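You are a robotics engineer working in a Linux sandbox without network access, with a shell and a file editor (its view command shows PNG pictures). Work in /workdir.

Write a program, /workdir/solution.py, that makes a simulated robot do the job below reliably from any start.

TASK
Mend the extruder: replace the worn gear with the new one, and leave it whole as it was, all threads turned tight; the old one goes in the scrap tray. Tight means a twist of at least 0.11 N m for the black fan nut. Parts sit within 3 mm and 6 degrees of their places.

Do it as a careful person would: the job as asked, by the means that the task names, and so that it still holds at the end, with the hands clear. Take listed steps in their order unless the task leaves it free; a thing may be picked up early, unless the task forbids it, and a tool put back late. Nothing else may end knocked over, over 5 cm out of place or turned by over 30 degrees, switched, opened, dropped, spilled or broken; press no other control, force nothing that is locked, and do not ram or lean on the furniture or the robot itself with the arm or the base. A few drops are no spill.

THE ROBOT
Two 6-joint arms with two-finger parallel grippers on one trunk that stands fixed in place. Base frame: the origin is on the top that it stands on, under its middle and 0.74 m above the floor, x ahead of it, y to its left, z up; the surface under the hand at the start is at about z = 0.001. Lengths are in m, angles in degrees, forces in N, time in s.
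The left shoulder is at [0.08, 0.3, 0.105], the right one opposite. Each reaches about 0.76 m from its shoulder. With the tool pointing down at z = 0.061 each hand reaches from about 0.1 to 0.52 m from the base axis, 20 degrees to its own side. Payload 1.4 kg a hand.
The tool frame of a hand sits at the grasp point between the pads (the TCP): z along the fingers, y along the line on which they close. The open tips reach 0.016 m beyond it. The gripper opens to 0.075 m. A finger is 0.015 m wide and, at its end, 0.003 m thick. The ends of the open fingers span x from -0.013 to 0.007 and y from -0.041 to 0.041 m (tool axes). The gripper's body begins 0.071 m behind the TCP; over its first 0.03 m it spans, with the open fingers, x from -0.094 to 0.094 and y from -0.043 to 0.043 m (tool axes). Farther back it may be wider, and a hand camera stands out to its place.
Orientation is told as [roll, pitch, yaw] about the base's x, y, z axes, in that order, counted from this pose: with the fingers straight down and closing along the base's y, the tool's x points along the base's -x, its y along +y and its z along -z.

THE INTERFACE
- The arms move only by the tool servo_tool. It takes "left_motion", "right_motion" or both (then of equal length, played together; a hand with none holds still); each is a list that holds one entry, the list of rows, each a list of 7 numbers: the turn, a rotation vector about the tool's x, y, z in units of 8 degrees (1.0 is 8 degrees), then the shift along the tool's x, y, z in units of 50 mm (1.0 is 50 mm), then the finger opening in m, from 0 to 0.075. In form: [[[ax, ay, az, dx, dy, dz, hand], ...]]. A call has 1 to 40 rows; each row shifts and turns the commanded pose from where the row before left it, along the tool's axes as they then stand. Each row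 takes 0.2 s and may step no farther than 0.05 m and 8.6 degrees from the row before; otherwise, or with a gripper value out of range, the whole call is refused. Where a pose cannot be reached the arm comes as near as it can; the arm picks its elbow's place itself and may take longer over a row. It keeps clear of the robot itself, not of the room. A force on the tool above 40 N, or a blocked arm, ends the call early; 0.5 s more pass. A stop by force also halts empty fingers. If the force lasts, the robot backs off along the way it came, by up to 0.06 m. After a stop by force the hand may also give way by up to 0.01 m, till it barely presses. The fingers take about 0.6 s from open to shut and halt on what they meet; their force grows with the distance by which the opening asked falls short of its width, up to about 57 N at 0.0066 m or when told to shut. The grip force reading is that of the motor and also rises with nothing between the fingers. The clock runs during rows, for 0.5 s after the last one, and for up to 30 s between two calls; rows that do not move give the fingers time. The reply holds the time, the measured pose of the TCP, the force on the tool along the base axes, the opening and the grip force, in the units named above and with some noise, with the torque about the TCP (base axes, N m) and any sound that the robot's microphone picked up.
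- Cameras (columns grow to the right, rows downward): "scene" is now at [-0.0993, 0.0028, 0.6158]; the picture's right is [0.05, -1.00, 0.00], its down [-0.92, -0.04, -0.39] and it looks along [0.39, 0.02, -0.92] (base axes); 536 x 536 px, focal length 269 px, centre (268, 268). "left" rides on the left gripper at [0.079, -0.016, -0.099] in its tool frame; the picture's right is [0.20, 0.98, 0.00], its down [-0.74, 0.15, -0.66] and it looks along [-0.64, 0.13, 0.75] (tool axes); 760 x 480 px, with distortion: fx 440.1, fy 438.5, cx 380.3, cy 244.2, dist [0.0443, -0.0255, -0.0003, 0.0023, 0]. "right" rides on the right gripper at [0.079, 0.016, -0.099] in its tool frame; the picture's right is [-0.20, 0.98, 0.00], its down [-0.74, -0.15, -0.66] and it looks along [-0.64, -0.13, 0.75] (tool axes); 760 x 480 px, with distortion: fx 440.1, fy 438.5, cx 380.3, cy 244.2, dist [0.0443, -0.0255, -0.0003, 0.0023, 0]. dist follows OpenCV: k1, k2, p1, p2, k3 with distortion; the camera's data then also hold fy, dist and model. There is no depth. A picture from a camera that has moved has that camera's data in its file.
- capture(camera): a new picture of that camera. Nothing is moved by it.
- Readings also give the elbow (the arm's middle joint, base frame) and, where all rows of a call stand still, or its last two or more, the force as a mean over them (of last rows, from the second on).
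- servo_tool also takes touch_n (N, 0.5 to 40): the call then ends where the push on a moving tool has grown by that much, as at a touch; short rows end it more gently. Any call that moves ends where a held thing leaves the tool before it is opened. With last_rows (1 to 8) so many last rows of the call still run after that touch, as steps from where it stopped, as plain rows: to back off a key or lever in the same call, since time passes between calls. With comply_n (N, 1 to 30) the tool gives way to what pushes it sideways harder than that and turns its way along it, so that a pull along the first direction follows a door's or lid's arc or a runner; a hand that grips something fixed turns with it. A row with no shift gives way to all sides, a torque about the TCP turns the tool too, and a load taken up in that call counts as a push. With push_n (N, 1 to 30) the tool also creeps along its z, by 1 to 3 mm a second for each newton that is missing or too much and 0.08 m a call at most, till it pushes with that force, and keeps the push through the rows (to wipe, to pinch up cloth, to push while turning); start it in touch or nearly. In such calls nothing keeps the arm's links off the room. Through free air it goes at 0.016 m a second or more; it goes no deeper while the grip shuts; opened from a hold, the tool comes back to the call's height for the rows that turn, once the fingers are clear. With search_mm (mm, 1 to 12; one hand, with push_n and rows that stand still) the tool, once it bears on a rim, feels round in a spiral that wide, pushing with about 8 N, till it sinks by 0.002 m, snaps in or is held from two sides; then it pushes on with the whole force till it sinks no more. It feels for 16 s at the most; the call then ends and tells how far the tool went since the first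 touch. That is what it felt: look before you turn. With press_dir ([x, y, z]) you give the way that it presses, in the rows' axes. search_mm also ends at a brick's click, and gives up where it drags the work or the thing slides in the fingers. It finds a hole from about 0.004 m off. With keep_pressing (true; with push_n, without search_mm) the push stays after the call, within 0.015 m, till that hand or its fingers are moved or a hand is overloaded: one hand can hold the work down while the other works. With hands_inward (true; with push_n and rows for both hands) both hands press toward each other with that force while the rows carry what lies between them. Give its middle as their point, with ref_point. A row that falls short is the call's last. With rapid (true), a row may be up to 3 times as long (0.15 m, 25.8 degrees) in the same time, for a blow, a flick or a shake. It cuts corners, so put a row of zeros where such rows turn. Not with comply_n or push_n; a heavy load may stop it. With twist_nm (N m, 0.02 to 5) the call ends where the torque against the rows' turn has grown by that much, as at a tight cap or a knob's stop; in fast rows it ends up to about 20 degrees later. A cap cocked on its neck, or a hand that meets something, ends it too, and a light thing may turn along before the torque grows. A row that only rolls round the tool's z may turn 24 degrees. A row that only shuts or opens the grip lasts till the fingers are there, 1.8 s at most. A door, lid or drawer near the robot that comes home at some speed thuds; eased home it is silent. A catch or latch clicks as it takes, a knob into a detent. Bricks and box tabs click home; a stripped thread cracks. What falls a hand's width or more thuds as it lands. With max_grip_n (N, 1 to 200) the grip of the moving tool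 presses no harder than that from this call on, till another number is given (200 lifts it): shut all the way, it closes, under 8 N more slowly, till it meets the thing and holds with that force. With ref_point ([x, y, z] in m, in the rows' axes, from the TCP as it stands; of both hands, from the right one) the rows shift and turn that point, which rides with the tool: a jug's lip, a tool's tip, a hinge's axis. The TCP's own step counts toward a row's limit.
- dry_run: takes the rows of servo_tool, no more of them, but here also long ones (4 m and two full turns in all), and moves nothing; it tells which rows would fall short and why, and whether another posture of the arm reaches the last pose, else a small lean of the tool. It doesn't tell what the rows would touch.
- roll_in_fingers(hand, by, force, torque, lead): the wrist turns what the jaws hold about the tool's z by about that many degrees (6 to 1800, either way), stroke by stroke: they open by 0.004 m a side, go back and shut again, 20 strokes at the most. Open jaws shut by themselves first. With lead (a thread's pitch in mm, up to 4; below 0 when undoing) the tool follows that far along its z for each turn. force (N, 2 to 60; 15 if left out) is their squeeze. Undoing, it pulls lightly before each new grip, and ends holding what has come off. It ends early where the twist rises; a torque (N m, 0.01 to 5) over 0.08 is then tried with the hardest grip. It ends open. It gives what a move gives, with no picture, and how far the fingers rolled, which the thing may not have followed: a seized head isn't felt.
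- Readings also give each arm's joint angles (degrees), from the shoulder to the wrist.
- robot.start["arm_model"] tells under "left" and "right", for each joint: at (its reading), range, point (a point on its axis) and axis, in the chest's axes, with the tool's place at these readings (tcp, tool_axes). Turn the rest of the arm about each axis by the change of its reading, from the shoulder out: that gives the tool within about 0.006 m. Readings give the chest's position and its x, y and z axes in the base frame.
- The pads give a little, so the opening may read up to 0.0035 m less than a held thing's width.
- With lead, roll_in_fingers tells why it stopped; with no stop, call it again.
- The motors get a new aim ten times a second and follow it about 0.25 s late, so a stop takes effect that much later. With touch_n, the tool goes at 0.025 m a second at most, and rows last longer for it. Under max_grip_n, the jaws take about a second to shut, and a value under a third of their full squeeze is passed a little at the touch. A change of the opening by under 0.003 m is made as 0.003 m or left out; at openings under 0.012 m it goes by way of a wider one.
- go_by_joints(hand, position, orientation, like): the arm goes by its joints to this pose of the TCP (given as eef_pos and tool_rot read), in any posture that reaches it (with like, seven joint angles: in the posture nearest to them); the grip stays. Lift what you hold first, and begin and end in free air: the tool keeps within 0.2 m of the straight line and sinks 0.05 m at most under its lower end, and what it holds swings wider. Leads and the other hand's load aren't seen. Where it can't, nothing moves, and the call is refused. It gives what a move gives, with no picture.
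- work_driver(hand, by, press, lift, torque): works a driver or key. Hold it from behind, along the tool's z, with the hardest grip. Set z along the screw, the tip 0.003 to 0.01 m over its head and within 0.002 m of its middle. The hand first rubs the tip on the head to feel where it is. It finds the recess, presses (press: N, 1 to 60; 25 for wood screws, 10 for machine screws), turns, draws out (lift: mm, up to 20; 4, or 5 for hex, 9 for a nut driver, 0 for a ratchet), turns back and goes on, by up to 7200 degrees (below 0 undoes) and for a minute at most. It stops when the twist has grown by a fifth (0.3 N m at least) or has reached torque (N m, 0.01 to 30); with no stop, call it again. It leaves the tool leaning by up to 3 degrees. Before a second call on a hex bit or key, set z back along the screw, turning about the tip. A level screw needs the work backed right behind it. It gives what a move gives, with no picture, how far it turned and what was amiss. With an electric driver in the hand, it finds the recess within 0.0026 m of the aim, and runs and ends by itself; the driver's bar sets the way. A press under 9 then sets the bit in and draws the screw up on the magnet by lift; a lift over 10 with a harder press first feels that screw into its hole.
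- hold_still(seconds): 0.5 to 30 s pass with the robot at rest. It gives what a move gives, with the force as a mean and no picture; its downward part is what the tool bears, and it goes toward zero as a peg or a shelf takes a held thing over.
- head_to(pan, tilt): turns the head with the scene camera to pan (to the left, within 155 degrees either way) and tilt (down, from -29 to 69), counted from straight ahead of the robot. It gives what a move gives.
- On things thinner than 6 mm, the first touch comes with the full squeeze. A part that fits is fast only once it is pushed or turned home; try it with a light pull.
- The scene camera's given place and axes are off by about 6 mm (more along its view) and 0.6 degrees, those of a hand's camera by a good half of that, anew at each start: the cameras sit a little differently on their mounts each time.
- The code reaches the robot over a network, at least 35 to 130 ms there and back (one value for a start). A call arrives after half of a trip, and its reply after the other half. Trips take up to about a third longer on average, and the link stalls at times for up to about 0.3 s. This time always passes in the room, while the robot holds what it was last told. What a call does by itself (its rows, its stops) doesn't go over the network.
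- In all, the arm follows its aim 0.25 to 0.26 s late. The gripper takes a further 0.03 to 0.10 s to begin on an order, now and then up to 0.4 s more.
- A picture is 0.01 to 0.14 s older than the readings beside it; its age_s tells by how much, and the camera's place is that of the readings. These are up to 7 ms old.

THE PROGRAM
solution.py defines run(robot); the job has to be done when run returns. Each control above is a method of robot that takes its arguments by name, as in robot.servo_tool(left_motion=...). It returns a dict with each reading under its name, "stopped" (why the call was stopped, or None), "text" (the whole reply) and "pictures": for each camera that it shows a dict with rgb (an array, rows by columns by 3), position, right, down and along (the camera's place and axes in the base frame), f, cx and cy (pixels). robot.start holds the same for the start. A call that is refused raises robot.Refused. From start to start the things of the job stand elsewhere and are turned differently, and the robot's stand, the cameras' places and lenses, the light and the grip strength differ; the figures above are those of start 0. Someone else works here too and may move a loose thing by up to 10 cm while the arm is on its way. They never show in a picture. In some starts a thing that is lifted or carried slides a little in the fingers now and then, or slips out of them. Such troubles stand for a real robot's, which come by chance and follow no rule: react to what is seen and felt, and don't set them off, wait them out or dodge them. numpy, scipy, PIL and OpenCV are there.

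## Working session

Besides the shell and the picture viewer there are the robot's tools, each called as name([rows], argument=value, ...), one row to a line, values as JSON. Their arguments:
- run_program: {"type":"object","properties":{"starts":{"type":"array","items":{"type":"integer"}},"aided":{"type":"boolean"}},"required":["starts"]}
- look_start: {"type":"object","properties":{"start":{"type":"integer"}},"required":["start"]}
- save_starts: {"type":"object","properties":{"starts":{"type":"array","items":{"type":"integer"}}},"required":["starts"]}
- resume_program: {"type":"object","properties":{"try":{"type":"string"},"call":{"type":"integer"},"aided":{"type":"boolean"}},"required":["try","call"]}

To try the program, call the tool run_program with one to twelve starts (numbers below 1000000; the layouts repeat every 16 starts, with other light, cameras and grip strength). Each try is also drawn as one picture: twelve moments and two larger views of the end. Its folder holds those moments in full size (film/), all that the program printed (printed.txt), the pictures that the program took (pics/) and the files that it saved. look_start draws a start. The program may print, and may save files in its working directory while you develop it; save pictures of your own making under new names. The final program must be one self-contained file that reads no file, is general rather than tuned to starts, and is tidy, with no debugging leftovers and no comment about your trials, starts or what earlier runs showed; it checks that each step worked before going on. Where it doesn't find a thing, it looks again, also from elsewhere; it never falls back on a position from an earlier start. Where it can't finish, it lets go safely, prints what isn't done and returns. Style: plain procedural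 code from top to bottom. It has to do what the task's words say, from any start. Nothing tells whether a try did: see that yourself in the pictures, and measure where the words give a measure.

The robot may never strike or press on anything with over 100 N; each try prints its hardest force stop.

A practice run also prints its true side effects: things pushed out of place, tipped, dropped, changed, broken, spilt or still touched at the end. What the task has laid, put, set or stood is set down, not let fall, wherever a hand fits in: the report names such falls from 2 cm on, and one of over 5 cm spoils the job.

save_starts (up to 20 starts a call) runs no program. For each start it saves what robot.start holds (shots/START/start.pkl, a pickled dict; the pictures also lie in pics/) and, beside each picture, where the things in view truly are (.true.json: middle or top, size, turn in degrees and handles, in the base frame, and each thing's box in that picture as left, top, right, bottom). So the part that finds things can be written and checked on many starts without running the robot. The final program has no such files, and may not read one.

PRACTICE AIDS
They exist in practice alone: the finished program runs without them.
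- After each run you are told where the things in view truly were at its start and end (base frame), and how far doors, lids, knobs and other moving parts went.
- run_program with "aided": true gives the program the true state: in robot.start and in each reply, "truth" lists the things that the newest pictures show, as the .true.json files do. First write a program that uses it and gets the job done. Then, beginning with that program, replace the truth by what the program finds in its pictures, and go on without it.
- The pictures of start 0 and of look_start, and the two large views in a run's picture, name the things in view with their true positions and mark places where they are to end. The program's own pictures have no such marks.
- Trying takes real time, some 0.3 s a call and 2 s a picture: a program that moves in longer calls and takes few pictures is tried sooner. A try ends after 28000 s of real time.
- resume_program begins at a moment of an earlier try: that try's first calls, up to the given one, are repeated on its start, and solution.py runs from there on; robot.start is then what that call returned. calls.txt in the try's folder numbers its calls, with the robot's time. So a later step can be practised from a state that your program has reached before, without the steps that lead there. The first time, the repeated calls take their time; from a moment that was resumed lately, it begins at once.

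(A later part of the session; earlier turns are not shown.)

```bash
cd /workdir; sed -n 1020,1500p solution.py
```

```text
    return None


def find_tray(view, centre, reach, step):
    """The pose of the tray: a patch of its size that is much redder than what lies around it."""
    picture, valid, places = from_above(view, centre * (1, 1, 0) + UP * TRAY[2] / 2, reach, step)
    red = valid * np.clip(4 * np.log((picture[..., 0] + 5) / (picture[..., 1] + 5)) - 1.8, -1, 1)
    span = np.arange(-int(0.09 / step), int(0.09 / step) + 1) * step
    grid = np.stack(np.meshgrid(span, span, [0.0], indexing="ij"), -1)[:, :, 0]
    best, most = None, 0.35
    for yaw in range(0, 180, 4):
        outside = (np.abs(apply(upright((0, 0, 0), -yaw), grid)[..., :2]) - TRAY[:2]).max(2)
        inside = np.clip(0.5 - outside / 0.016, 0, 1)
        score = cv2.filter2D(red, -1, inside / inside.sum())
        if score.max() > most:
            best, most = upright(places.reshape(-1, 3)[score.argmax()] * (1, 1, 0), yaw), score.max()
    return best


def bare_places(view):
    """Places on the table around the extruder, each with its distance from the nearest edge of anything."""
    picture, valid, places = from_above(view, job.extruder[:3, 3], 0.33, 2.5 * MM)
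    shade = np.log(picture + 20)
    edges = np.hypot(np.gradient(shade, axis=0), np.gradient(shade, axis=1)).max(2) > 0.035
    bare = cv2.distanceTransform((valid & ~edges).astype(np.uint8), cv2.DIST_L2, 5) * 2.5 * MM
    return np.dstack([places + UP * FLOOR, bare])[8:-8:4, 8:-8:4].reshape(-1, 4)


def survey():
    """Find the extruder, the tray and the bare parts of the table with the head's camera."""
    for pan, tilt in ((0, 55), (-15, 48), (15, 60), (0, 42)):
        job.reply = job.robot.head_to(pan=pan, tilt=tilt)
        view = capture("scene")
        job.extruder = find_extruder(view)
        if job.extruder is not None:
            job.parts = make_parts()
            job.tray = find_tray(view, job.extruder[:3, 3], 0.36, 2 * MM)
            if job.tray is not None:
                job.bare, job.first_sight, job.changed, job.unseen = bare_places(view), view.smooth, [], []
                return
    raise Trouble("the extruder or the scrap tray is nowhere to be seen")


# ---------------------------------------------------------------- the arm's errors

def finger_edges(opening):
    edges = []
    for sign in (1, -1):
        front, back, end = ((np.array(points) + (0, opening / 2, 0)) * (1, sign, 1) for points in
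                            (FINGER_FRONT, FINGER_BACK, np.array([[5.3, 0.5, 16], [5.3, 2, 16]]) * MM))
        edges += [line(front[k], front[k + 1], n) for k, n in enumerate((14, 20))]
        edges += [line(back[k], back[k + 1], n) for k, n in enumerate((3, 8, 20))] + [line(*end, 3)]
    return np.vstack(edges)


def find_mount(arm):
    """Measure where the camera sits on the hand, from the outline of the open fingers against the leaflet."""
    most = 0
    for turn, lean in ((0.4, 25), (1, 30), (0.7, 38), (0, 32)):
        arrives(arm, overlook(arm, 0.165, -turn * bearing_of(arm, job.extruder[:3, 3]), lean))
        job.reply = job.robot.hold_still(seconds=0.5)
        view = capture(arm.side)
        arm.told_mount = inv(read_pose(arm)) @ view.pose
        for depth in (0, -5 * MM, 5 * MM):
            view.pose = arm.told_mount @ pose(UP * depth)
            move, share = fit(view, finger_edges(width(arm)), view.pose, (4, 4, 4, 0.3, 0.3, 0.3), 36, (12, 9, 6, 4, 3, 2, 2))
            if share > most:
                most, arm.mount = share, inv(move) @ view.pose
        if most > 0.75:
            return
    if most < 0.55:
        raise Mishap("the hand's camera does not show the fingers")


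def rises(part, step):
    """The heights above its seat at which a part may have come to rest."""
    return np.arange(0, np.clip(part.pose[2, 3] + 0.002, part.seat[2, 3], part.mouth) - part.seat[2, 3] + MM, step)


def align(view, pivot):
    """Correct a picture's pose roughly, by the upper part of the extruder."""
    edges = extruder_edges(view, stacked())
    edges = moved(inv(pivot), edges[np.abs(edges[:, 2] - pivot[2, 3]) < 0.02])
    poses = [pivot @ upright((0, 0, 0), yaw) for yaw in range(-12, 13, 3)]
    P = matches(view, poses, lambda P: moved(P, edges), pivot[:3, 3], 0.07, 0.7 * MM)[0]
    view.pose = pivot @ inv(P) @ view.pose
    view.pose = inv(fit(view, moved(pivot, edges), pivot, (5, 5, 6, 3, 3, 3), 6)[0]) @ view.pose


def sight(arm, loose=None, rough=False):
    """Measure the hand's true pose against the extruder, on which a loose part may or may not be.

    Returns the picture, or None if it does not fit.
    """
    view = look(arm)
    free, believed = view.free.copy(), view.pose
    if arm.held:
        mask_out(view, corners_of(arm.held, view.tool @ arm.hold), 6)
    pivot = job.extruder @ pose(UP * max([0.07] + [P[2, 3] for _, P in stacked()]))
    if rough:
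        align(view, pivot)
    doubt = (1.5, 1.5, 1.5, *[1 if rough else 0.4] * 3)
    models = [extruder_edges(view, stacked(loose, rise)) for rise in [None, *(rises(loose, 2 * MM) if loose else [])]]
    fits = [fit(view, edges, pivot, doubt, sweep, reaches) for edges in models
            for sweep, reaches in ((0, (9, 6, 4, 3, 2, 2)), (9, (6, 4, 3, 2, 2)))]
    merits = [share - 0.004 * np.sum(((move @ pivot - pivot)[:3, 3] / MM) ** 2) for move, share in fits]
    move, share = fits[np.argmax(merits)]
    view.pose, view.free = inv(move) @ view.pose, free
    view.tool = view.pose @ inv(arm.mount)
    if share < 0.5:
        return None
    learn(arm, view.read, view.tool)
    return view


def calibrate(arm):
    """Learn the arm's errors from pictures of the extruder, taken from several sides."""
    find_mount(arm)
    stations = [(0.15, 0, 15, (-0.01, 0)), (0.145, 60, 10, (0, 0)), (0.145, -60, 10, (0, 0)),
                (0.142, 0, 0, (-0.03, 0)), (0.142, 0, 20, (0.01, 0)), (0.15, 30, 15, (0, 0)), (0.15, -30, 15, (0, 0))]
    for height, *station in stations:
        if arrives(arm, overlook(arm, height if arm.sightings else 0.155, *station)):
            sight(arm, rough=len(arm.sightings) < 3)
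        if len(arm.sightings) >= 5:
            return
    if len(arm.sightings) < 3:
        raise Mishap("the hand's camera does not show the extruder")


def switch_to(arm):
    """Go on with this arm; the other one steps aside."""
    if arm is not job.arm:
        back_off(job.arm)
        travel(job.arm, job.arm.aside)
        job.arm = arm
    if len(arm.sightings) < 3:
        calibrate(arm)


# ---------------------------------------------------------------- finding parts

def on_level(part, P, view, level):
    """Where a part that is seen at P truly is if it lies on that level, or near it unless that is sure."""
    expected = apply(P, part.middle) + UP * (level - level_of(part, P))
    return along_sight(view, P, part.middle, expected, (1e6, 0.3 if part.sure else 3, 6 if part.round else 2.5))


def fallen_guesses(part, view, centre, reach):
    """Poses of every kind for a part, at those places where something of its size stands out."""
    blob, yaws = (arc(part.middle, 9.5 * MM, 24), [0]) if part.round else (box(0.02, 0.02, part.height, 10), range(0, 90, 10))
    places = flat_matches(view, blob, centre, yaws, reach, part.half / 12 + 0.7 * MM, 5, 1.2 * part.half) if reach > 0.05 else []
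    for point in [P[:3, 3] for P in places] or [centre]:
        for poses in [*rests(part, point), *(() if part.round else rests(part, point + UP * 0.009))]:
            yield from matches(view, poses, lambda P: part_edges(part, P, view), apply(poses[0], part.middle),
                               part.half + 0.025, part.half / 40 + 0.45 * MM, 2 if part.round else 1)


def fit_part(part, P, view):
    """A part's pose fitted to a picture, and the share of its edges that are found."""
    edges = part_edges(part, P, view)
    shown, tilt = in_view(view, edges, stacked(part)), 5 if abs(lean_of(P)) > 1 else 3 if part.round else 1
    move, share = fit(view, shown, pose(apply(P, part.middle)), (3, 3, 4, tilt, tilt, 4), 0, (6, 4, 3, 2, 2))
    P = move @ P
    if abs(lean_of(P)) < (10 if part.round else 5):
        P = flattened(P, apply(move, edges[:, :3].mean(0)))
    return P, share * min(1.3 * len(shown) / len(edges), 1) - 0.04 * (abs(lean_of(P)) > 1)


def count_near(points, place):
    return np.sum(np.linalg.norm(np.reshape(points, (-1, 3))[:, :2] - place[:2], axis=1) < 0.012)


def doubt(part, place):
    """How much speaks against a lost part being at a place; only the new gear can be where nothing has changed."""
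    letdowns = 0.04 * count_near(job.letdowns, place)
    if place[2] < 0.04 and count_near(job.changed, place):
        return letdowns - 0.08
    if part.name == "new gear":
        return letdowns
    return letdowns + (0.05 if place[2] > 0.04 or count_near(job.unseen, place) else 1)


def spot(part, view, centre, reach, wary=False):
    """The pose of a part that lies on about the level of centre, within reach of it, or None; and how well it fits."""
    others = [other for other in job.parts if other is not part
              and (other.place in ("table", "tray") or other.kind == part.kind == "nut" and other.place != "lost")]
    yaws = [0] if part.round else np.arange(0, part.period, 7.5)
    guesses = flat_matches(view, part.face, centre, yaws, reach, 0.8 * MM, 12 if reach > 0.05 else 4)
    guesses += [stood(part, part.pose, centre), *fallen_guesses(part, view, centre, reach)]
    on_top = centre[2] > 0.04
    best, most = None, 0.68 if on_top and part.place == "lost" else 0.6
    for guess in guesses:
        seen, share = fit_part(part, guess, view)
        P = on_level(part, seen, view, BOARD[2])
        if on_top or part.place != "lost" or not over(job.extruder, BOARD, footing(part, P)):
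            P = on_level(part, seen, view, centre[2])
        P, place = alike(part, P, part.pose, not part.round and not shown_end(part, P, view)), footing(part, P)
        expected = part.place != "lost" and np.linalg.norm((place - centre)[:2]) < 0.008 and P[:3, 2] @ part.pose[:3, 2] > 0.95
        apart = [(np.linalg.norm((place - footing(other, other.pose))[:2]), other) for other in others]
        share += expected * (0.2 if part.sure else 0.08) - 0.15 * any(gap < 1.2 * other.half for gap, other in apart)
        taken = any(gap < 0.012 and other.round == part.round for gap, other in apart)
        share -= doubt(part, place) if wary else 0
        x, y, _ = apply(inv(job.extruder), place)
        in_motor = part.place == "lost" and not on_top and over(job.extruder, MOTOR, place)
        possible = np.hypot(x, y) < (0.04 if on_top else 0.36) and x < LEAFLET and not in_motor
        if share > most and possible and (expected or not taken and looks_like(part, P, view)):
            best, most = P, share
    return best, most


def take_note(part, P, view):
    """Note a part's pose, and whether it lies on the table, in the tray or astray on top of the extruder."""
    place = footing(part, P)
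    red, green, _ = ring_colour(view, pose(place), 1.4 * part.half + 0.006)
    in_tray = over(job.tray, TRAY, place) and red > 1.4 * green
    part.place, part.pose = "astray" if place[2] > 0.04 else "tray" if in_tray else "table", P
    part.seen = True


def spot_threaded(part, view):
    """The pose of a part that is on its studs or on the shaft, at whatever height, or None."""
    seat = job.extruder @ part.seat
    if not part.round:
        seat = seat @ upright((0, 0, 0), yaw_of(inv(seat) @ part.pose) - wrapped(yaw_of(inv(seat) @ part.pose), part.period))
    best, most = None, 0.6
    for rise in rises(part, 1.5 * MM):
        P = shifted(seat, UP * rise)
        edges = in_view(view, part_edges(part, P, view), stacked(part))
        move, share = fit(view, edges, P, (0.3, 0.3, 1, 2, 2, 0 if part.round else 1), 0, (3, 2, 2))
        if share > most:
            best, most = along_sight(view, move @ P, UP * part.height, apply(P, UP * part.height), (0.5, 1e6, 1.5)), share
    return best


def check_extruder(arm, part):
    """Look for a part on the extruder, from the present pose and then from others; says whether it is there."""
    for turn in (None, 0, 45, -45):
        if turn is not None:
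            travel(arm, overlook(arm, 0.14, turn, 8))
        view = sight(arm, part)
        P = view and spot_threaded(part, view)
        if P is not None:
            home = P[2, 3] - part.seat[2, 3] < 2.2 * MM and tilt_of(P) < 4.5
            part.place, part.pose = "seat" if home else "threaded", P
            return True
    part.place = "lost"
    return False


def viewpoint(arm, point, turn=0):
    """A high pose from which the camera sees a point of the table clear of the fingers, or None."""
    aim = (-0.022, 0, 0.168) if arm.held else (-0.07, 0, 0.15)

    def options():
        for lean in (0, 12, 24, 34):
            for yaw in bearing_of(arm, point) + turn + np.array([0, 30, -30, 60, -60, 90, -90]):
                T = hand_pose(point, yaw, lean)
                yield shifted(T, point - apply(T, aim))

    def merit(T):
        eye, fits = (T @ arm.mount)[:3, 3], gaps(cloud(arm, T, hand_points(arm, OPEN))).min() / 0.02
        blocked = hidden(apply(inv(job.extruder), [point]), apply(inv(job.extruder), eye), extruder_solids(stacked()), -0.01)[0]
        return 0 if blocked or fits <= 0 or dead_end(arm, T) else min(fits, slack(arm, T) / 4)

    return first_good(options(), merit)


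def search_places(near):
    """Points of the table to look at, the nearest first."""
    grid = apply(job.extruder, [(x, y, FLOOR) for x in (-0.19, -0.08, 0.03, 0.13) for y in np.arange(-0.325, 0.33, 0.13)])
    return [near * (1, 1, 0) + UP * FLOOR] + sorted(grid, key=lambda point: np.linalg.norm(point - near))


def changes(arm, part):
    """Compare the head's picture with the first one; returns the points of the table where a lost part may be."""
    travel(arm, arm.aside)
    view, centre = capture("scene"), job.extruder[:3, 3]
    view.smooth = np.abs(view.smooth - job.first_sight)
    mask_out(view, apply(job.extruder, [box(0.022, 0.022, z, 2, inset=-0.01)[:, :3] for z in (0.04, STUD_TOP)]).reshape(-1, 3), 1)
    picture, in_sight, places = from_above(view, centre + UP * 0.005, 0.36, 2 * MM)
    for other in job.parts:
        if other.place in ("table", "tray"):
            mask_out(view, corners_of(other, other.pose), 2)
    changed = (picture.max(2) > 14) & unmasked(view, pixels(view, places))
    _, _, sizes, middles = cv2.connectedComponentsWithStats(changed.astype(np.uint8))
    patches = [places[int(row), int(column)] for column, row in middles[1:][sizes[1:, cv2.CC_STAT_AREA] > 8]]
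    behind = centre + (centre - view.pose[:3, 3]) * 0.16
    last = part.pose[:3, 3]
    points = [*sorted(patches, key=lambda point: np.linalg.norm(point - last))[:6], last, behind]
    job.changed, job.unseen = places[changed], places[~in_sight]
    return [point * (1, 1, 0) + UP * FLOOR for point in points]


def scan(arm, part, turn, points, reach, wary=True):
    """Look for a part round some points of the table and on top of the extruder; says whether it was found."""
    switch_to(arm)
    grip(arm, OPEN)
    top = max([0.055] + [P[2, 3] + other.height for other, P in stacked() if not other.round])
    heights = [apply(job.extruder, UP * level) for level in np.arange(top, max(part.mouth, top) + 0.002, 0.018)]
    looks = [(viewpoint(arm, point, turn), [point], reach) for point in points]
    looks.insert(1 if part.fell else 5, (overlook(arm, 0.15, turn, 8), heights, 0.06))
    best, most = None, 0
    for T, centres, extent in looks:
        if most < 0.8 and T is not None and arrives(arm, T):
            view = look(arm)
            for centre in centres:
                P, share = spot(part, view, centre, extent, wary)
                if P is not None and share > most:
                    best, most = (P, view), share
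    if best:
        take_note(part, *best)
    return best is not None


def search(part):
    """Find a part that is not where it was thought to be: on the table, in the tray or on the extruder."""
    first, second = sorted(job.arms, key=lambda arm: arm is not job.arm)
    part.sure = False
    switch_to(first)
    grip(first, OPEN)
    if np.linalg.norm((part.pose - job.extruder)[:2, 3]) < 0.04 and check_extruder(first, part):
        return
    likely = changes(first, part) if part.seen else [], 0.045
    everywhere = search_places(part.pose[:3, 3]), 0.13
    for arm, turn, (points, reach) in ((first, 0, likely), (first, 50, likely), (first, 0, everywhere),
                                       (second, 0, likely), (second, 0, everywhere)):
        if points and scan(arm, part, turn, points, reach):
            return
    if not scan(first, part, -50, *everywhere, wary=False):
        raise Trouble(f"the {part.name} is nowhere to be seen")


def check_hold(arm, view):
    """Measure how the held part sits in the fingers, where it can only have slid or swung."""
    part, most = arm.held, 0
    hinge, start = view.tool @ pose((0, 0, TIP - part.bite / 2)), view.tool @ arm.hold
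    for sink, swing in ((0, 0), (3, 0), (0, 12), (0, -12), (3, 12), (3, -12), (6, 0), (0, 25), (0, -25), (-3, 0)):
        P = hinge @ pose(UP * sink * MM, (0, swing * DEG, 0)) @ inv(hinge) @ start
        move, share = fit(view, part_edges(part, P, view), hinge, (1.5, 0.5, 2, 0.1, 4, 0.1 if part.round else 1), 0, (5, 3, 2, 2))
        if share > most:
            most, seen = share, move @ P
        if most > 0.72:
            break
    arm.hold_seen = most > 0.45
    if not arm.hold_seen:
        return
    swing = turn_of(inv(hinge) @ seen @ inv(start) @ hinge)[1]
    if abs(swing) < (4 if part.round else 2) * DEG:
        seen = turned(seen, -swing * hinge[:3, 1], apply(seen, UP * part.height))
        seen = fit(view, part_edges(part, seen, view), hinge, (1.5, 0.5, 2, 0, 0, 0), 0, (2, 2))[0] @ seen
    top, expected = UP * part.height, apply(start, UP * part.height)
    kept = along_sight(view, seen, top, expected, (0.7, 0.4, 3))
    slid = np.linalg.norm(apply(kept, top) - expected) > 1.3 * MM
    seen = along_sight(view, seen, top, expected, (0.7, 3, 2)) if slid else kept
    arm.hold = inv(view.tool) @ seen


# ---------------------------------------------------------------- taking hold

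def grasp_pose(part, P, yaw, lean):
    """The hand's pose for holding a part at P; yaw counts from the part's own x."""
    middle = part.height - part.bite / 2 + 0.006 * np.sin(lean * DEG)
    return P @ hand_pose(UP * middle, yaw, lean) @ pose(UP * part.bite / 2)


def seat_merit(arm, part, yaw, lean):
    """How well the arm reaches a part's seat and the top of the studs with this grasp."""
    seat = job.extruder @ part.seat
    turns = (0, STROKE / 2, STROKE) if part.kind == "nut" else (0,)
    return min(reach_of(arm, grasp_pose(part, seat, yaw - turn, lean), part.clear - seat[2, 3]) for turn in turns)


def plan_grasps(arm):
    """Choose each part's grasp: plates by their sides, gears and bearing along the gap between the posts."""
    for part in job.parts:
        ahead = bearing_of(arm, job.extruder[:3, 3]) - yaw_of(job.extruder) + STROKE / 2
        yaws = {"nut": (ahead, ahead - 20, ahead + 20), "gear": (-55, 125), "bearing": (-50, 130)}.get(part.kind, (0,))
        part.grasp = first_good([(yaw, lean) for lean in LEANS for yaw in yaws], lambda grasp: seat_merit(arm, part, *grasp))
        if part.grasp is None:
            raise Trouble(f"the seat of the {part.name} is out of reach")
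        yaw, best = part.grasp
        part.leans = [lean for lean in sorted(LEANS, key=lambda lean: abs(lean - best)) if seat_merit(arm, part, yaw, lean) > 0.5] or [best]


def upright_grasps(arm, part, P):
    """Hand poses round a part that stands upright, which will also do at its seat."""
    yaws = bearing_of(arm, P[:3, 3]) - yaw_of(P) + np.array(TURNS) if part.round else part.grasp[:1]
    return (grasp_pose(part, P, yaw, lean) for lean in part.leans for yaw in yaws)


def slanting_grasp(part, P, yaw, lean):
    """The hand's pose for holding a part that lies anyhow; a plate is taken near the edge that faces the hand."""
    T = hand_pose((0, 0, 0), yaw, lean)
    toward_hand = np.clip(-(inv(P) @ T)[:2, 2] / 0.6, -1, 1)
    middle = apply(P, (*toward_hand * max(part.half - 0.009, 0), part.height / 2))
    T = shifted(T, middle + T[:3, 2] * (0.006 if part.round else 0.0035))
    return shifted(T, UP * max(level_of(part, P) + 0.0015 - finger_level(T), 0))


def slanting_grasps(arm, part, P):
    if not part.round:
        yaws = [np.arctan2(y, x) / DEG + turn for x, y, z in P[:3, :3].T if abs(z) < 0.4 for turn in (90, -90)]
    elif abs(P[2, 2]) < 0.98:
        yaws = np.arctan2(P[1, 2], P[0, 2]) / DEG + np.array([0, 180, 90, -90, 20, -20, 160, -160])
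    else:
        yaws = bearing_of(arm, P[:3, 3]) + np.array(TURNS)
    return (slanting_grasp(part, P, yaw, lean) for lean in (0, -12, 12, -24, 24, -34, 34, -40, 40, -48, 48) for yaw in yaws)


def grasps_of(arm, part, P):
    """Sets of hand poses round a part. With the first, it can be fitted or set down a quarter turn nearer upright."""
    if tilt_of(P) < 3:
        return upright_grasps(arm, part, P), slanting_grasps(arm, part, P)

    def askew(T):
        angle = tilt_of(inv(P @ part.flip) @ T)
        return round(min(angle, 180 - angle) if part.reversible else angle)

    poses = [T for T in slanting_grasps(arm, part, P) if not grounded(T)]
    return sorted((T for T in poses if askew(T) < (57 if tilt_of(P) < 120 else 143)), key=askew), poses


def pick_merit(arm, part, T, short):
    """How well a pose does for a pick, with the fingers stopped short by so much; badly if the view is barred."""
    sight_line = line(apply(part.pose, part.middle), apply(T, CAMERA), 20)[2:, :3]
    fits = min(room(arm, shifted(T, UP * short), 0.035, part), 1)
    return fits * (0.3 if fits and gaps(sight_line, part).min() <= 0 else 1)


def plan_pick(part):
    """The arm and its hand's pose for picking up a loose part; in a tight spot, the fingers may be stopped short."""
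    for short, least in ((0, 0.5), (0, 0.25), (0.008, 0.2)):
        for arm in sorted(job.arms, key=lambda arm: len(arm.dead_ends) // 3):
            for options in grasps_of(arm, part, part.pose):
                best = first_good(options, lambda T: pick_merit(arm, part, T, short), least)
                if best is not None:
                    return arm, best
    forget_dead_ends()
    if count_near(job.letdowns, footing(part, part.pose)):
        drag(part)
    give_up_place(part, f"the fingers cannot get at the {part.name}")


def drag(part):
    """Draw a part that is hemmed in toward the open, with the shut fingertips on its top."""
    place, ways = footing(part, part.pose), arc((0, 0, 0), 0.025, 12)[:, :3]
    top = np.r_[place[:2], corners_of(part, part.pose)[:, 2].max()]
    way = ways[gaps(place + ways + UP * 0.004, part).argmax()]
    for arm in job.arms:
        poses = (hand_pose(top, bearing_of(arm, top) + turn, lean) for lean in (0, 12, -12, 24, -24, 36, -36, 46) for turn in TURNS)
        T = first_good(poses, lambda T: min(room(arm, shifted(T, way * share), 0.035, part, True) for share in (0, 0.5, 1)))
        if T is not None:
            switch_to(arm)
            grip(arm, 0.003)
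            travel(arm, shifted(T, UP * 0.035))
            lower(arm, shifted(T, UP * -0.008))
            slide(arm, shifted(where(arm), way), 0.004, push_n=4, press_dir=(-where(arm)[2, :3]).tolist())
            return


def forget_dead_ends():
    for arm in job.arms:
        arm.dead_ends.clear()


def give_up_place(part, reason):
    job.letdowns.append(footing(part, part.pose))
    part.place = "lost"
    raise Mishap(reason)


def check_table(arm, part):
    """Look at a loose part from close by, and correct its pose."""
    view = look(arm)
    P = spot(part, view, footing(part, part.pose), 0.04)[0]
    if P is None:
        give_up_place(part, f"the {part.name} is not where it was")
    take_note(part, P, view)


def close_in(arm, part, target, deeper=0.0):
```

```bash
cd /workdir; sed -n 1500,1980p solution.py
```

```text
def close_in(arm, part, target, deeper=0.0):
    """Lower the open fingers round a part to a pose, or deeper; returns the height that is left."""
    above = shifted(target, UP * (corners_of(part, part.pose)[:, 2].max() + 0.005 - finger_level(target)))
    slide(arm, above)
    settle(arm, above, 0.8 * MM, 2)
    return lower(arm, shifted(target, UP * -deeper))


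def take_hold(arm, part, force=GRIP):
    """Shut the fingers on a part, across it or end to end."""
    across = abs((inv(where(arm)) @ part.pose)[1, 2]) < 0.7
    grip(arm, 0.0, force)
    arm.span = width(arm)
    if abs(arm.span - (2 * part.half if across else part.height) + MM) > 3 * MM:
        grip(arm, part.opening)
        raise Mishap(f"the fingers missed the {part.name}")


def carry(arm, part):
    """From now on the part rides in the fingers, which have squared and centred it."""
    hold = inv(where(arm)) @ part.pose
    side = hold[1, :3] * (1, 1, 0) if part.round and abs(hold[1, 2]) < 0.7 else hold[1, :3] * (abs(hold[1, :3]) == abs(hold[1, :3]).max())
    hold = turned(hold, np.cross(hold[:3, :3] @ side, (0, 1, 0)) / np.linalg.norm(side), apply(hold, part.middle))
    hold[1, 3] -= apply(hold, part.middle)[1]
    if part.round:
        hold = hold @ upright((0, 0, 0), facing(inv(hold)) - part.grasp[0])
    arm.held, arm.hold, arm.hold_seen = part, hold, False
    part.place, part.fell = "hand", False
    forget_dead_ends()


def release(arm, place):
    part, arm.held = arm.held, None
    part.place, part.pose = place, where(arm) @ arm.hold
    grip(arm, part.opening)


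def over_seat(part, foot):
    """A part's pose straight above its seat."""
    return job.extruder @ pose(UP * (foot - part.seat[2, 3])) @ part.seat


def draw_out(arm, part, foot):
    """Lift the hand straight up from a part's height, and on to where it is clear of the studs."""
    here = where(arm)
    stopped = slide(arm, shifted(here, UP * (part.clear - foot)), 0.005)
    return stopped or part.clear < HOVER and slide(arm, eased(arm, shifted(here, UP * (HOVER - foot))), 0.008)


def reach_in(arm, part, grasp):
    """Put the open fingers round a part that is on the extruder."""
    grip(arm, part.opening)
    above = eased(arm, grasp_pose(part, over_seat(part, HOVER), *grasp))
    travel(arm, above)
    if not check_extruder(arm, part):
        raise Mishap(f"the {part.name} is not on the extruder")
    if not settle(arm, above, 0.004, 0):
        travel(arm, above)
    settle(arm, above, MM)
    if part.clear < HOVER:
        slide(arm, grasp_pose(part, over_seat(part, part.clear), *grasp), 0.008)
        sight(arm, part)
    part.pose = over_seat(part, part.seat[2, 3] if part.place == "seat" else part.pose[2, 3])
    left = close_in(arm, part, grasp_pose(part, part.pose, *grasp))
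    if left > 0.7 * part.bite:
        raise Mishap(f"the fingers did not get round the {part.name}")
    settle(arm, shifted(grasp_pose(part, part.pose, *grasp), UP * max(left, 0) * (part.kind == "gear")), tries=2)


def get_round(arm, part, grasp):
    """Put the open fingers round a loose part; where it lies flat, they first feel for the table just short of it."""
    T, level = part.pose @ grasp, level_of(part, part.pose)
    gap = finger_level(T) - level
    if abs(lean_of(part.pose)) > 1 or gap > 0.015 or part.place == "astray":
        close_in(arm, part, T)
        return
    short = 0 if part.place == "tray" or over(job.extruder, BOARD, footing(part, part.pose)) else 0.015
    close_in(arm, part, shifted(T, T[:3, 2] * (-short, -short, 0)), gap + 0.009)
    felt = finger_level(where(arm))
    if felt > max(level, TRAY_FLOOR if part.place == "tray" else FLOOR) + 0.007:
        raise Mishap(f"the fingers did not get round the {part.name}")
    before = part.pose = shifted(part.pose, UP * (felt - level))
    part.sure = True
    check_table(arm, part)
    if steps(before, part.pose, 0.006) > 2:
        raise Mishap(f"the {part.name} lies otherwise than it seemed")
    T, low = part.pose @ grasp, gap < 0.002
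    if low:
        slide(arm, shifted(where(arm), UP * 0.005))
    slide(arm, shifted(T, UP * 0.0035 * low))
    settle(arm, shifted(T, UP * 0.0035 * low), 0.8 * MM, 2)
    if low:
        lower(arm, shifted(T, -UP * MM))


def pick_loose(part):
    """Pick up a part from wherever it lies, with the arm that can get at it."""
    for _ in range(3):
        arm, T = plan_pick(part)
        switch_to(arm)
        grip(arm, part.opening + 0.004)
        grasp, believed = inv(part.pose) @ T, part.pose
        try:
            travel(arm, shifted(T, UP * 0.035))
            check_table(arm, part)
            if steps(believed, part.pose, 0.008) < 1:
                get_round(arm, part, grasp)
                take_hold(arm, part)
                break
        except Mishap:
            if not dead_end(arm, T):
                arm.dead_ends.append(T)
            part.place = "lost"
            raise
    else:
        arm.dead_ends.append(T)
        give_up_place(part, f"the {part.name} looks different each time")
    rise = max(0.012, part.clear - level_of(part, part.pose)) if part.place == "astray" else 0.012
    carry(arm, part)
    slide(arm, shifted(where(arm), UP * rise), touch_n=15)
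    if tilt_of(part.pose) < 3:
        check_hold(arm, look(arm))


def clings(arm, below):
    """Try to strip the next part off the held one with a nudge sideways; says whether it still hangs on."""
    here = where(arm)
    slide(arm, here @ pose((0, 0.004, 0)), 0.002)
    slide(arm, shifted(here, UP * 0.004), 0.004)
    view = sight(arm, below) or look(arm)
    held, shares = view.tool @ arm.hold, []
    mask_out(view, corners_of(arm.held, held), 2)
    for P in (job.extruder @ below.seat, held @ inv(arm.held.seat) @ below.seat):
        edges = in_view(view, part_edges(below, P, view), stacked(below))
        edges = edges[unmasked(view, pixels(view, edges[:, :3]))]
        shares.append(fit(view, edges, P, (0.5, 0.5, 1, 0, 0, 0), 0, (3, 2, 2))[1])
    return shares[1] > max(shares[0], 0.6)


def pick_from_extruder(arm, part):
    if part.kind == "nut":
        unscrew(arm, part)
    else:
        reach_in(arm, part, part.grasp)
        take_hold(arm, part)
    carry(arm, part)
    start = where(arm)
    stopped = slide(arm, shifted(start, UP * max(part.mouth + 0.003 - foot_of(arm), 0)), 0.005)
    below = [other for other, _ in stacked() if other.mouth == part.mouth and part.kind != "nut"]
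    if below and not stopped and clings(arm, below[-1]):
        lower(arm, shifted(start, -UP * MM))
        release(arm, "threaded")
        raise Mishap(f"the {below[-1].name} clings to the {part.name}")
    if stopped or draw_out(arm, part, foot_of(arm)):
        raise Mishap(f"the {part.name} does not come off")
    check_hold(arm, look(arm))


# ---------------------------------------------------------------- the nuts

def stroke(arm, part, start, end, lift=0.0, **options):
    """Turn the hand round a nut from one yaw to another; returns why it was stopped."""
    shares = np.linspace(0, 1, int(abs(end - start) / (20 if options.get("rapid") else 8)) + 2)
    poses = [grasp_pose(part, shifted(part.pose, UP * lift * s), start + s * (end - start), part.grasp[1]) for s in shares]
    path = [read_of(arm, T) for T in poses]
    if options.get("rapid"):
        path.insert(0, read_pose(arm))
    return play(arm, path + path[-1:] * 3, **options)


def swing_back(arm, part, to, turns):
    """Let go of a nut that has made so many turns, and go back for a new grip."""
    grip(arm, part.opening)
    part.pose[2, 3] = max(part.pose[2, 3] + turns * PITCH, part.seat[2, 3])
    stroke(arm, part, to + wrapped(facing(where(arm)) - yaw_of(part.pose) - to), to, rapid=True)
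    settle(arm, grasp_pose(part, part.pose, to, part.grasp[1]), 1.2 * MM, 2)


def unscrew(arm, part):
    """Undo a nut stroke by stroke under a light pull, until it follows the pull."""
    end, lean = part.grasp
    reach_in(arm, part, (end - STROKE, lean))
    part.tight = False
    for k in range(45):
        take_hold(arm, part)
        hold, level = inv(where(arm)) @ part.pose, tip_of(where(arm))[2]
        stroke(arm, part, end - STROKE, end, 3 * MM)
        if tip_of(where(arm))[2] - level > 2 * MM and not slide(arm, shifted(where(arm), UP * 4 * MM), touch_n=4):
            if tip_of(where(arm))[2] - level > 5 * MM:
                part.pose = where(arm) @ hold
                return
        swing_back(arm, part, end - STROKE, STROKE / 360)
    raise Mishap("a nut does not come off")


def tighten(arm, part, friction):
    """Turn a nut on in small steps with the hardest grip; says whether its twist has reached TIGHT."""
    take_hold(arm, part, 200)
    twists = [0.0]
    for yaw in part.grasp[0] - np.arange(0, STROKE, 7.5):
        stroke(arm, part, yaw, yaw - 7.5)
        twists.append(reading(arm, "moment")[2] - friction)
        if np.mean(twists[-2:]) >= TIGHT:
            break
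    return np.mean(twists[-2:]) >= TIGHT


def screw_on(arm, part):
    """Run a nut down its stud, and tighten it."""
    start, free_twists = part.grasp[0], []
    reach_in(arm, part, part.grasp)
    for k in range(45):
        take_hold(arm, part)
        stopped = stroke(arm, part, start, start - STROKE, -1.5 * MM, twist_nm=0.08)
        twist, friction = reading(arm, "moment")[2], np.median(free_twists + [0.02])
        swing_back(arm, part, start, -STROKE / 360)
        if not stopped and twist < friction + 0.1:
            free_twists.append(twist)
        elif tighten(arm, part, friction):
            grip(arm, part.opening)
            slide(arm, shifted(where(arm), UP * 0.018))
            part.tight = check_extruder(arm, part) and part.place == "seat"
            return
        else:
            swing_back(arm, part, start, -STROKE / 360)
    raise Mishap("a nut does not get tight")


# ---------------------------------------------------------------- putting down

def set_down(arm, P):
    """Lower the held part to pose P until it stands, let go, and see where it is."""
    part = arm.held
    travel(arm, shifted(P @ inv(arm.hold), UP * 0.022))
    if arm.hold_seen:
        check_hold(arm, look(arm))
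        slide(arm, shifted(P @ inv(arm.hold), UP * 0.01))
    if lower(arm, shifted(P @ inv(arm.hold), UP * -0.012)) > (0.02 if arm.hold_seen else 0.028):
        job.letdowns.append(footing(part, P))
        raise Mishap(f"something is in the way of the {part.name}")
    part.sure = arm.hold_seen and tilt_of(P) < 15
    release(arm, "table" if part.sure else "lost")
    part.pose = stood(part, flattened(part.pose, np.zeros(3)), footing(part, part.pose))
    slide(arm, shifted(where(arm), UP * 0.035))
    if part.sure:
        check_table(arm, part)
    else:
        search(part)


def ways_down(arm):
    """Poses at the origin in which the held part may be let go, the hand at yaw 0; the most upright come first."""
    part, ways = arm.held, []
    for lean in range(-54, 55, 2):
        P = hand_pose((0, 0, 0), 0, lean) @ arm.hold
        quarters, askew = round(tilt_of(P) / 90) % (2 if part.reversible else 4), abs(lean_of(P))
        P = stood(part, flattened(P, np.zeros(3)) if askew < 2 else P, np.zeros(3))
        if askew < (5 if quarters == 1 and not part.round else 18) and not grounded(shifted(P @ inv(arm.hold), UP * FLOOR)):
            ways.append((quarters, round(askew), abs(lean), P))
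    return [way[-1] for way in sorted(ways, key=lambda way: way[:3])]


def park(arm):
    """Stand the held part on a bare place of the table, as upright as the hand allows and ready to be taken again."""
    part, main = arm.held, job.arms[0]
    size = part.half * (1 if part.round else 1.4)
    places = job.bare[(job.bare[:, 3] > size + 0.008) & (gaps(job.bare[:, :3]) > size + 0.018), :3]
    places = places[(np.linalg.norm(places, axis=1) > MAST + 0.11) & ~over(job.tray, TRAY, places)]
    for point in job.letdowns:
        places = places[np.linalg.norm(places - point, axis=1) > size + 0.02]
    from_work, from_main, from_arm = (np.linalg.norm((places - point)[:, :2], axis=1)
                                      for point in (job.extruder[:3, 3], main.points[0], arm.points[0]))
    awkward = np.maximum(0.21 - places[:, 0], 0) + np.maximum(from_arm - 0.38, 0)
    places = places[np.argsort(np.abs(from_work - 0.13) + 0.7 * np.abs(from_main - 0.3) + awkward)]
    places = places[:120] if arm.hold_seen and arm is main else places[::5][:120]

    def merit(P):
        fits = room(arm, P @ inv(arm.hold), 0.04, part)
        if fits <= 0.25:
            return 0
        P = stood(part, flattened(P, np.zeros(3)), footing(part, P))
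        again = grasps_of(main, part, alike(part, P, P))[0]
        return min(fits, max([0.3] + [room(main, T, 0.04, part) for T in islice(again, 2 if tilt_of(P) < 3 else 12)]))

    ways, arm.held, P = ways_down(arm), None, None
    while ways and P is None:
        way = ways.pop(0)
        P = first_good((upright(point, bearing_of(arm, point) + turn) @ way for point in places for turn in TURNS), merit)
    arm.held = part
    if P is None:
        raise Trouble(f"there is no room to put the {part.name} down")
    set_down(arm, P)


def look_at_tray(arm):
    """See where the tray stands now."""
    points = search_places(job.tray[:3, 3])
    for _ in range(30):
        point = points.pop(0) if points else job.tray[:3, 3]
        T = viewpoint(arm, point)
        if T is not None:
            travel(arm, T)
            view = look(arm)
            mask_out(view, corners_of(arm.held, view.tool @ arm.hold), 6)
            tray = find_tray(view, point, 0.2, 2 * MM)
            if tray is not None:
                job.tray = tray
                if np.linalg.norm(tray[:3, 3] - point) < 0.03:
                    return
                points.insert(0, tray[:3, 3])
    raise Trouble("the scrap tray is nowhere to be seen")


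def scrap(arm):
    """Put the held part in the tray; it goes in aslant where the arm cannot stand it upright."""
    look_at_tray(arm)
    part = arm.held
    ways = [hand_pose((0, 0, 0), 0, lean) @ arm.hold for lean in range(0, 37, 6)]
    points = apply(job.tray, [(along, 0, TRAY_FLOOR) for along in (0, 0.02, -0.02)])
    options = (stood(part, upright(point, bearing_of(arm, point) + turn) @ way, point)
               for way in sorted(ways, key=lambda way: abs(lean_of(way))) for point in points for turn in TURNS)
    P = first_good(options, lambda P: room(arm, shifted(P @ inv(arm.hold), UP * 0.007), 0.03, part))
    if P is None:
        raise Trouble("the scrap tray is out of reach")
    set_down(arm, P)


def suits_seat(arm):
    """Whether the held part can be fitted as it lies in the fingers."""
    part, T = arm.held, job.extruder @ arm.held.seat @ inv(arm.hold)
    turned_by = wrapped(facing(inv(arm.hold)) - part.grasp[0])
    return arm.hold_seen and abs(turned_by) < 20 and tilt_of(arm.hold) > 150 and reach_of(arm, T, part.clear - part.seat[2, 3]) > 0.25


def foot_of(arm):
    return (where(arm) @ arm.hold)[2, 3]


def feel_in(arm, until):
    """Feel round for the hole under a light push; says whether the held part's foot sank below a height."""
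    before = where(arm) @ arm.hold
    play(arm, [np.eye(4)] * 3, push_n=5, search_mm=5, press_dir=(-where(arm)[2, :3]).tolist())
    return foot_of(arm) < until and np.linalg.norm((where(arm) @ arm.hold - before)[:2, 3]) < 0.005


def measure_hold(arm):
    view = sight(arm)
    if view is None:
        raise Mishap("the extruder cannot be made out")
    check_hold(arm, view)
    if not arm.hold_seen:
        raise Mishap(f"the {arm.held.name} cannot be made out in the fingers")


def thread_on(arm):
    """Slip the held part over its studs or the shaft, lower it as far as it goes, and let go."""
    part = arm.held
    caught = part.mouth - 0.004

    def at(foot):
        return over_seat(part, foot) @ inv(arm.hold)

    travel(arm, eased(arm, at(HOVER)))
    measure_hold(arm)
    if part.clear < HOVER:
        settle(arm, eased(arm, at(HOVER)), MM)
        slide(arm, at(part.clear), 0.008)
        slide(arm, at(part.mouth + 0.006))
        measure_hold(arm)
    for _ in range(4):
        settle(arm, at(part.mouth + 0.003), 0.5 * MM)
        lower(arm, at(part.mouth - 0.007))
        if foot_of(arm) < caught or feel_in(arm, caught):
            break
        slide(arm, at(part.mouth + 0.006))
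        measure_hold(arm)
    else:
        raise Mishap(f"the {part.name} does not slip on")
    if part.kind != "nut":
        for _ in range(2):
            lower(arm, shifted(where(arm), UP * (part.seat[2, 3] - 0.003 - foot_of(arm))))
            if foot_of(arm) < part.seat[2, 3] + 0.004 or feel_in(arm, part.seat[2, 3] + 0.004):
                break
    release(arm, "threaded")
    draw_out(arm, part, part.pose[2, 3])
    if not check_extruder(arm, part):
        raise Mishap(f"the {part.name} is not on the extruder")


# ---------------------------------------------------------------- the job

def back_off(arm):
    """After a mishap, draw the hand straight up; what does not come along is let go."""
    for _ in range(2):
        if not arm.held and width(arm) < OPEN - 0.01:
            grip(arm, max(arm.opening, width(arm) + 0.006))
        here = where(arm)
        over = np.linalg.norm((tip_of(here) - job.extruder[:3, 3])[:2]) < 0.05
        rise = max(HOVER + 0.012 - tip_of(here)[2], 0.003) if over else 0.03
        try:
            if not slide(arm, eased(arm, shifted(here, UP * rise)), touch_n=10):
                return
            if arm.held and over:
                release(arm, "lost")
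        except Mishap as mishap:
            print(mishap)


def in_place(part, goal):
    """Whether a part is at its goal for good: set down there, not fallen, and tight if it is a nut."""
    if goal == "seat" and part.kind == "nut":
        return part.tight
    return part.place == goal and (goal == "table" or not part.fell)


def bring(part, goal):
    """Bring a part to the table, the tray or its seat, from wherever it is."""
    main = job.arms[0]
    for attempt in range(24):
        try:
            if part.place == "lost":
                search(part)
            if part.place in ("seat", "threaded") and not in_place(part, goal):
                switch_to(main)
                (screw_on if goal == "seat" and part.kind == "nut" else pick_from_extruder)(main, part)
            elif part.place != "hand" and not in_place(part, goal):
                pick_loose(part)
            if part.place == "hand":
                if goal == "seat" and job.arm is main and attempt % 4 != 3 and suits_seat(main):
                    thread_on(main)
                else:
                    (scrap if goal == "tray" else park)(job.arm)
            if in_place(part, goal):
                return
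        except Mishap as mishap:
            print(f"{mishap}; trying again")
            back_off(job.arm)
    raise Trouble(f"the {part.name} could not be brought to the {goal}")


def leave(arm):
    """Put down what the hand holds, and take it clear of the work."""
    for attempt in range(5):
        try:
            back_off(arm)
            if arm.held and attempt < 3:
                park(arm)
            elif arm.held:
                lower(arm, shifted(where(arm), UP * (FLOOR - foot_of(arm))))
                release(arm, "lost")
                back_off(arm)
            travel(arm, arm.aside)
            return
        except Exception as problem:
            print(f"the hand is not yet clear: {problem}")


def run(robot):
    job.robot, job.reply, job.letdowns, job.arm = robot, robot.start, [], None
    to_do = [("extruder", "view")]
    try:
        left, right = make_arm("left"), make_arm("right")
        spread_arms((left, right))
        survey()
        job.arms = (left, right) if job.extruder[1, 3] > -0.007 else (right, left)
        job.arm = job.arms[0]
        new, worn, *stack = job.parts
        to_do = [(new, "table")] + [(part, "table") for part in stack[::-1]] + [(worn, "tray"), (new, "seat")]
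        to_do += [(part, "seat") for part in stack]
        calibrate(job.arm)
        plan_grasps(job.arm)
        while to_do:
            bring(*to_do[0])
            to_do.pop(0)
        print("The extruder is mended.")
    except Exception as problem:
        print(f"Stopped: {problem}. Not done:", ", ".join(f"{getattr(part, 'name', part)} to {goal}" for part, goal in to_do))
    if job.arm is not None:
        leave(job.arm)
```

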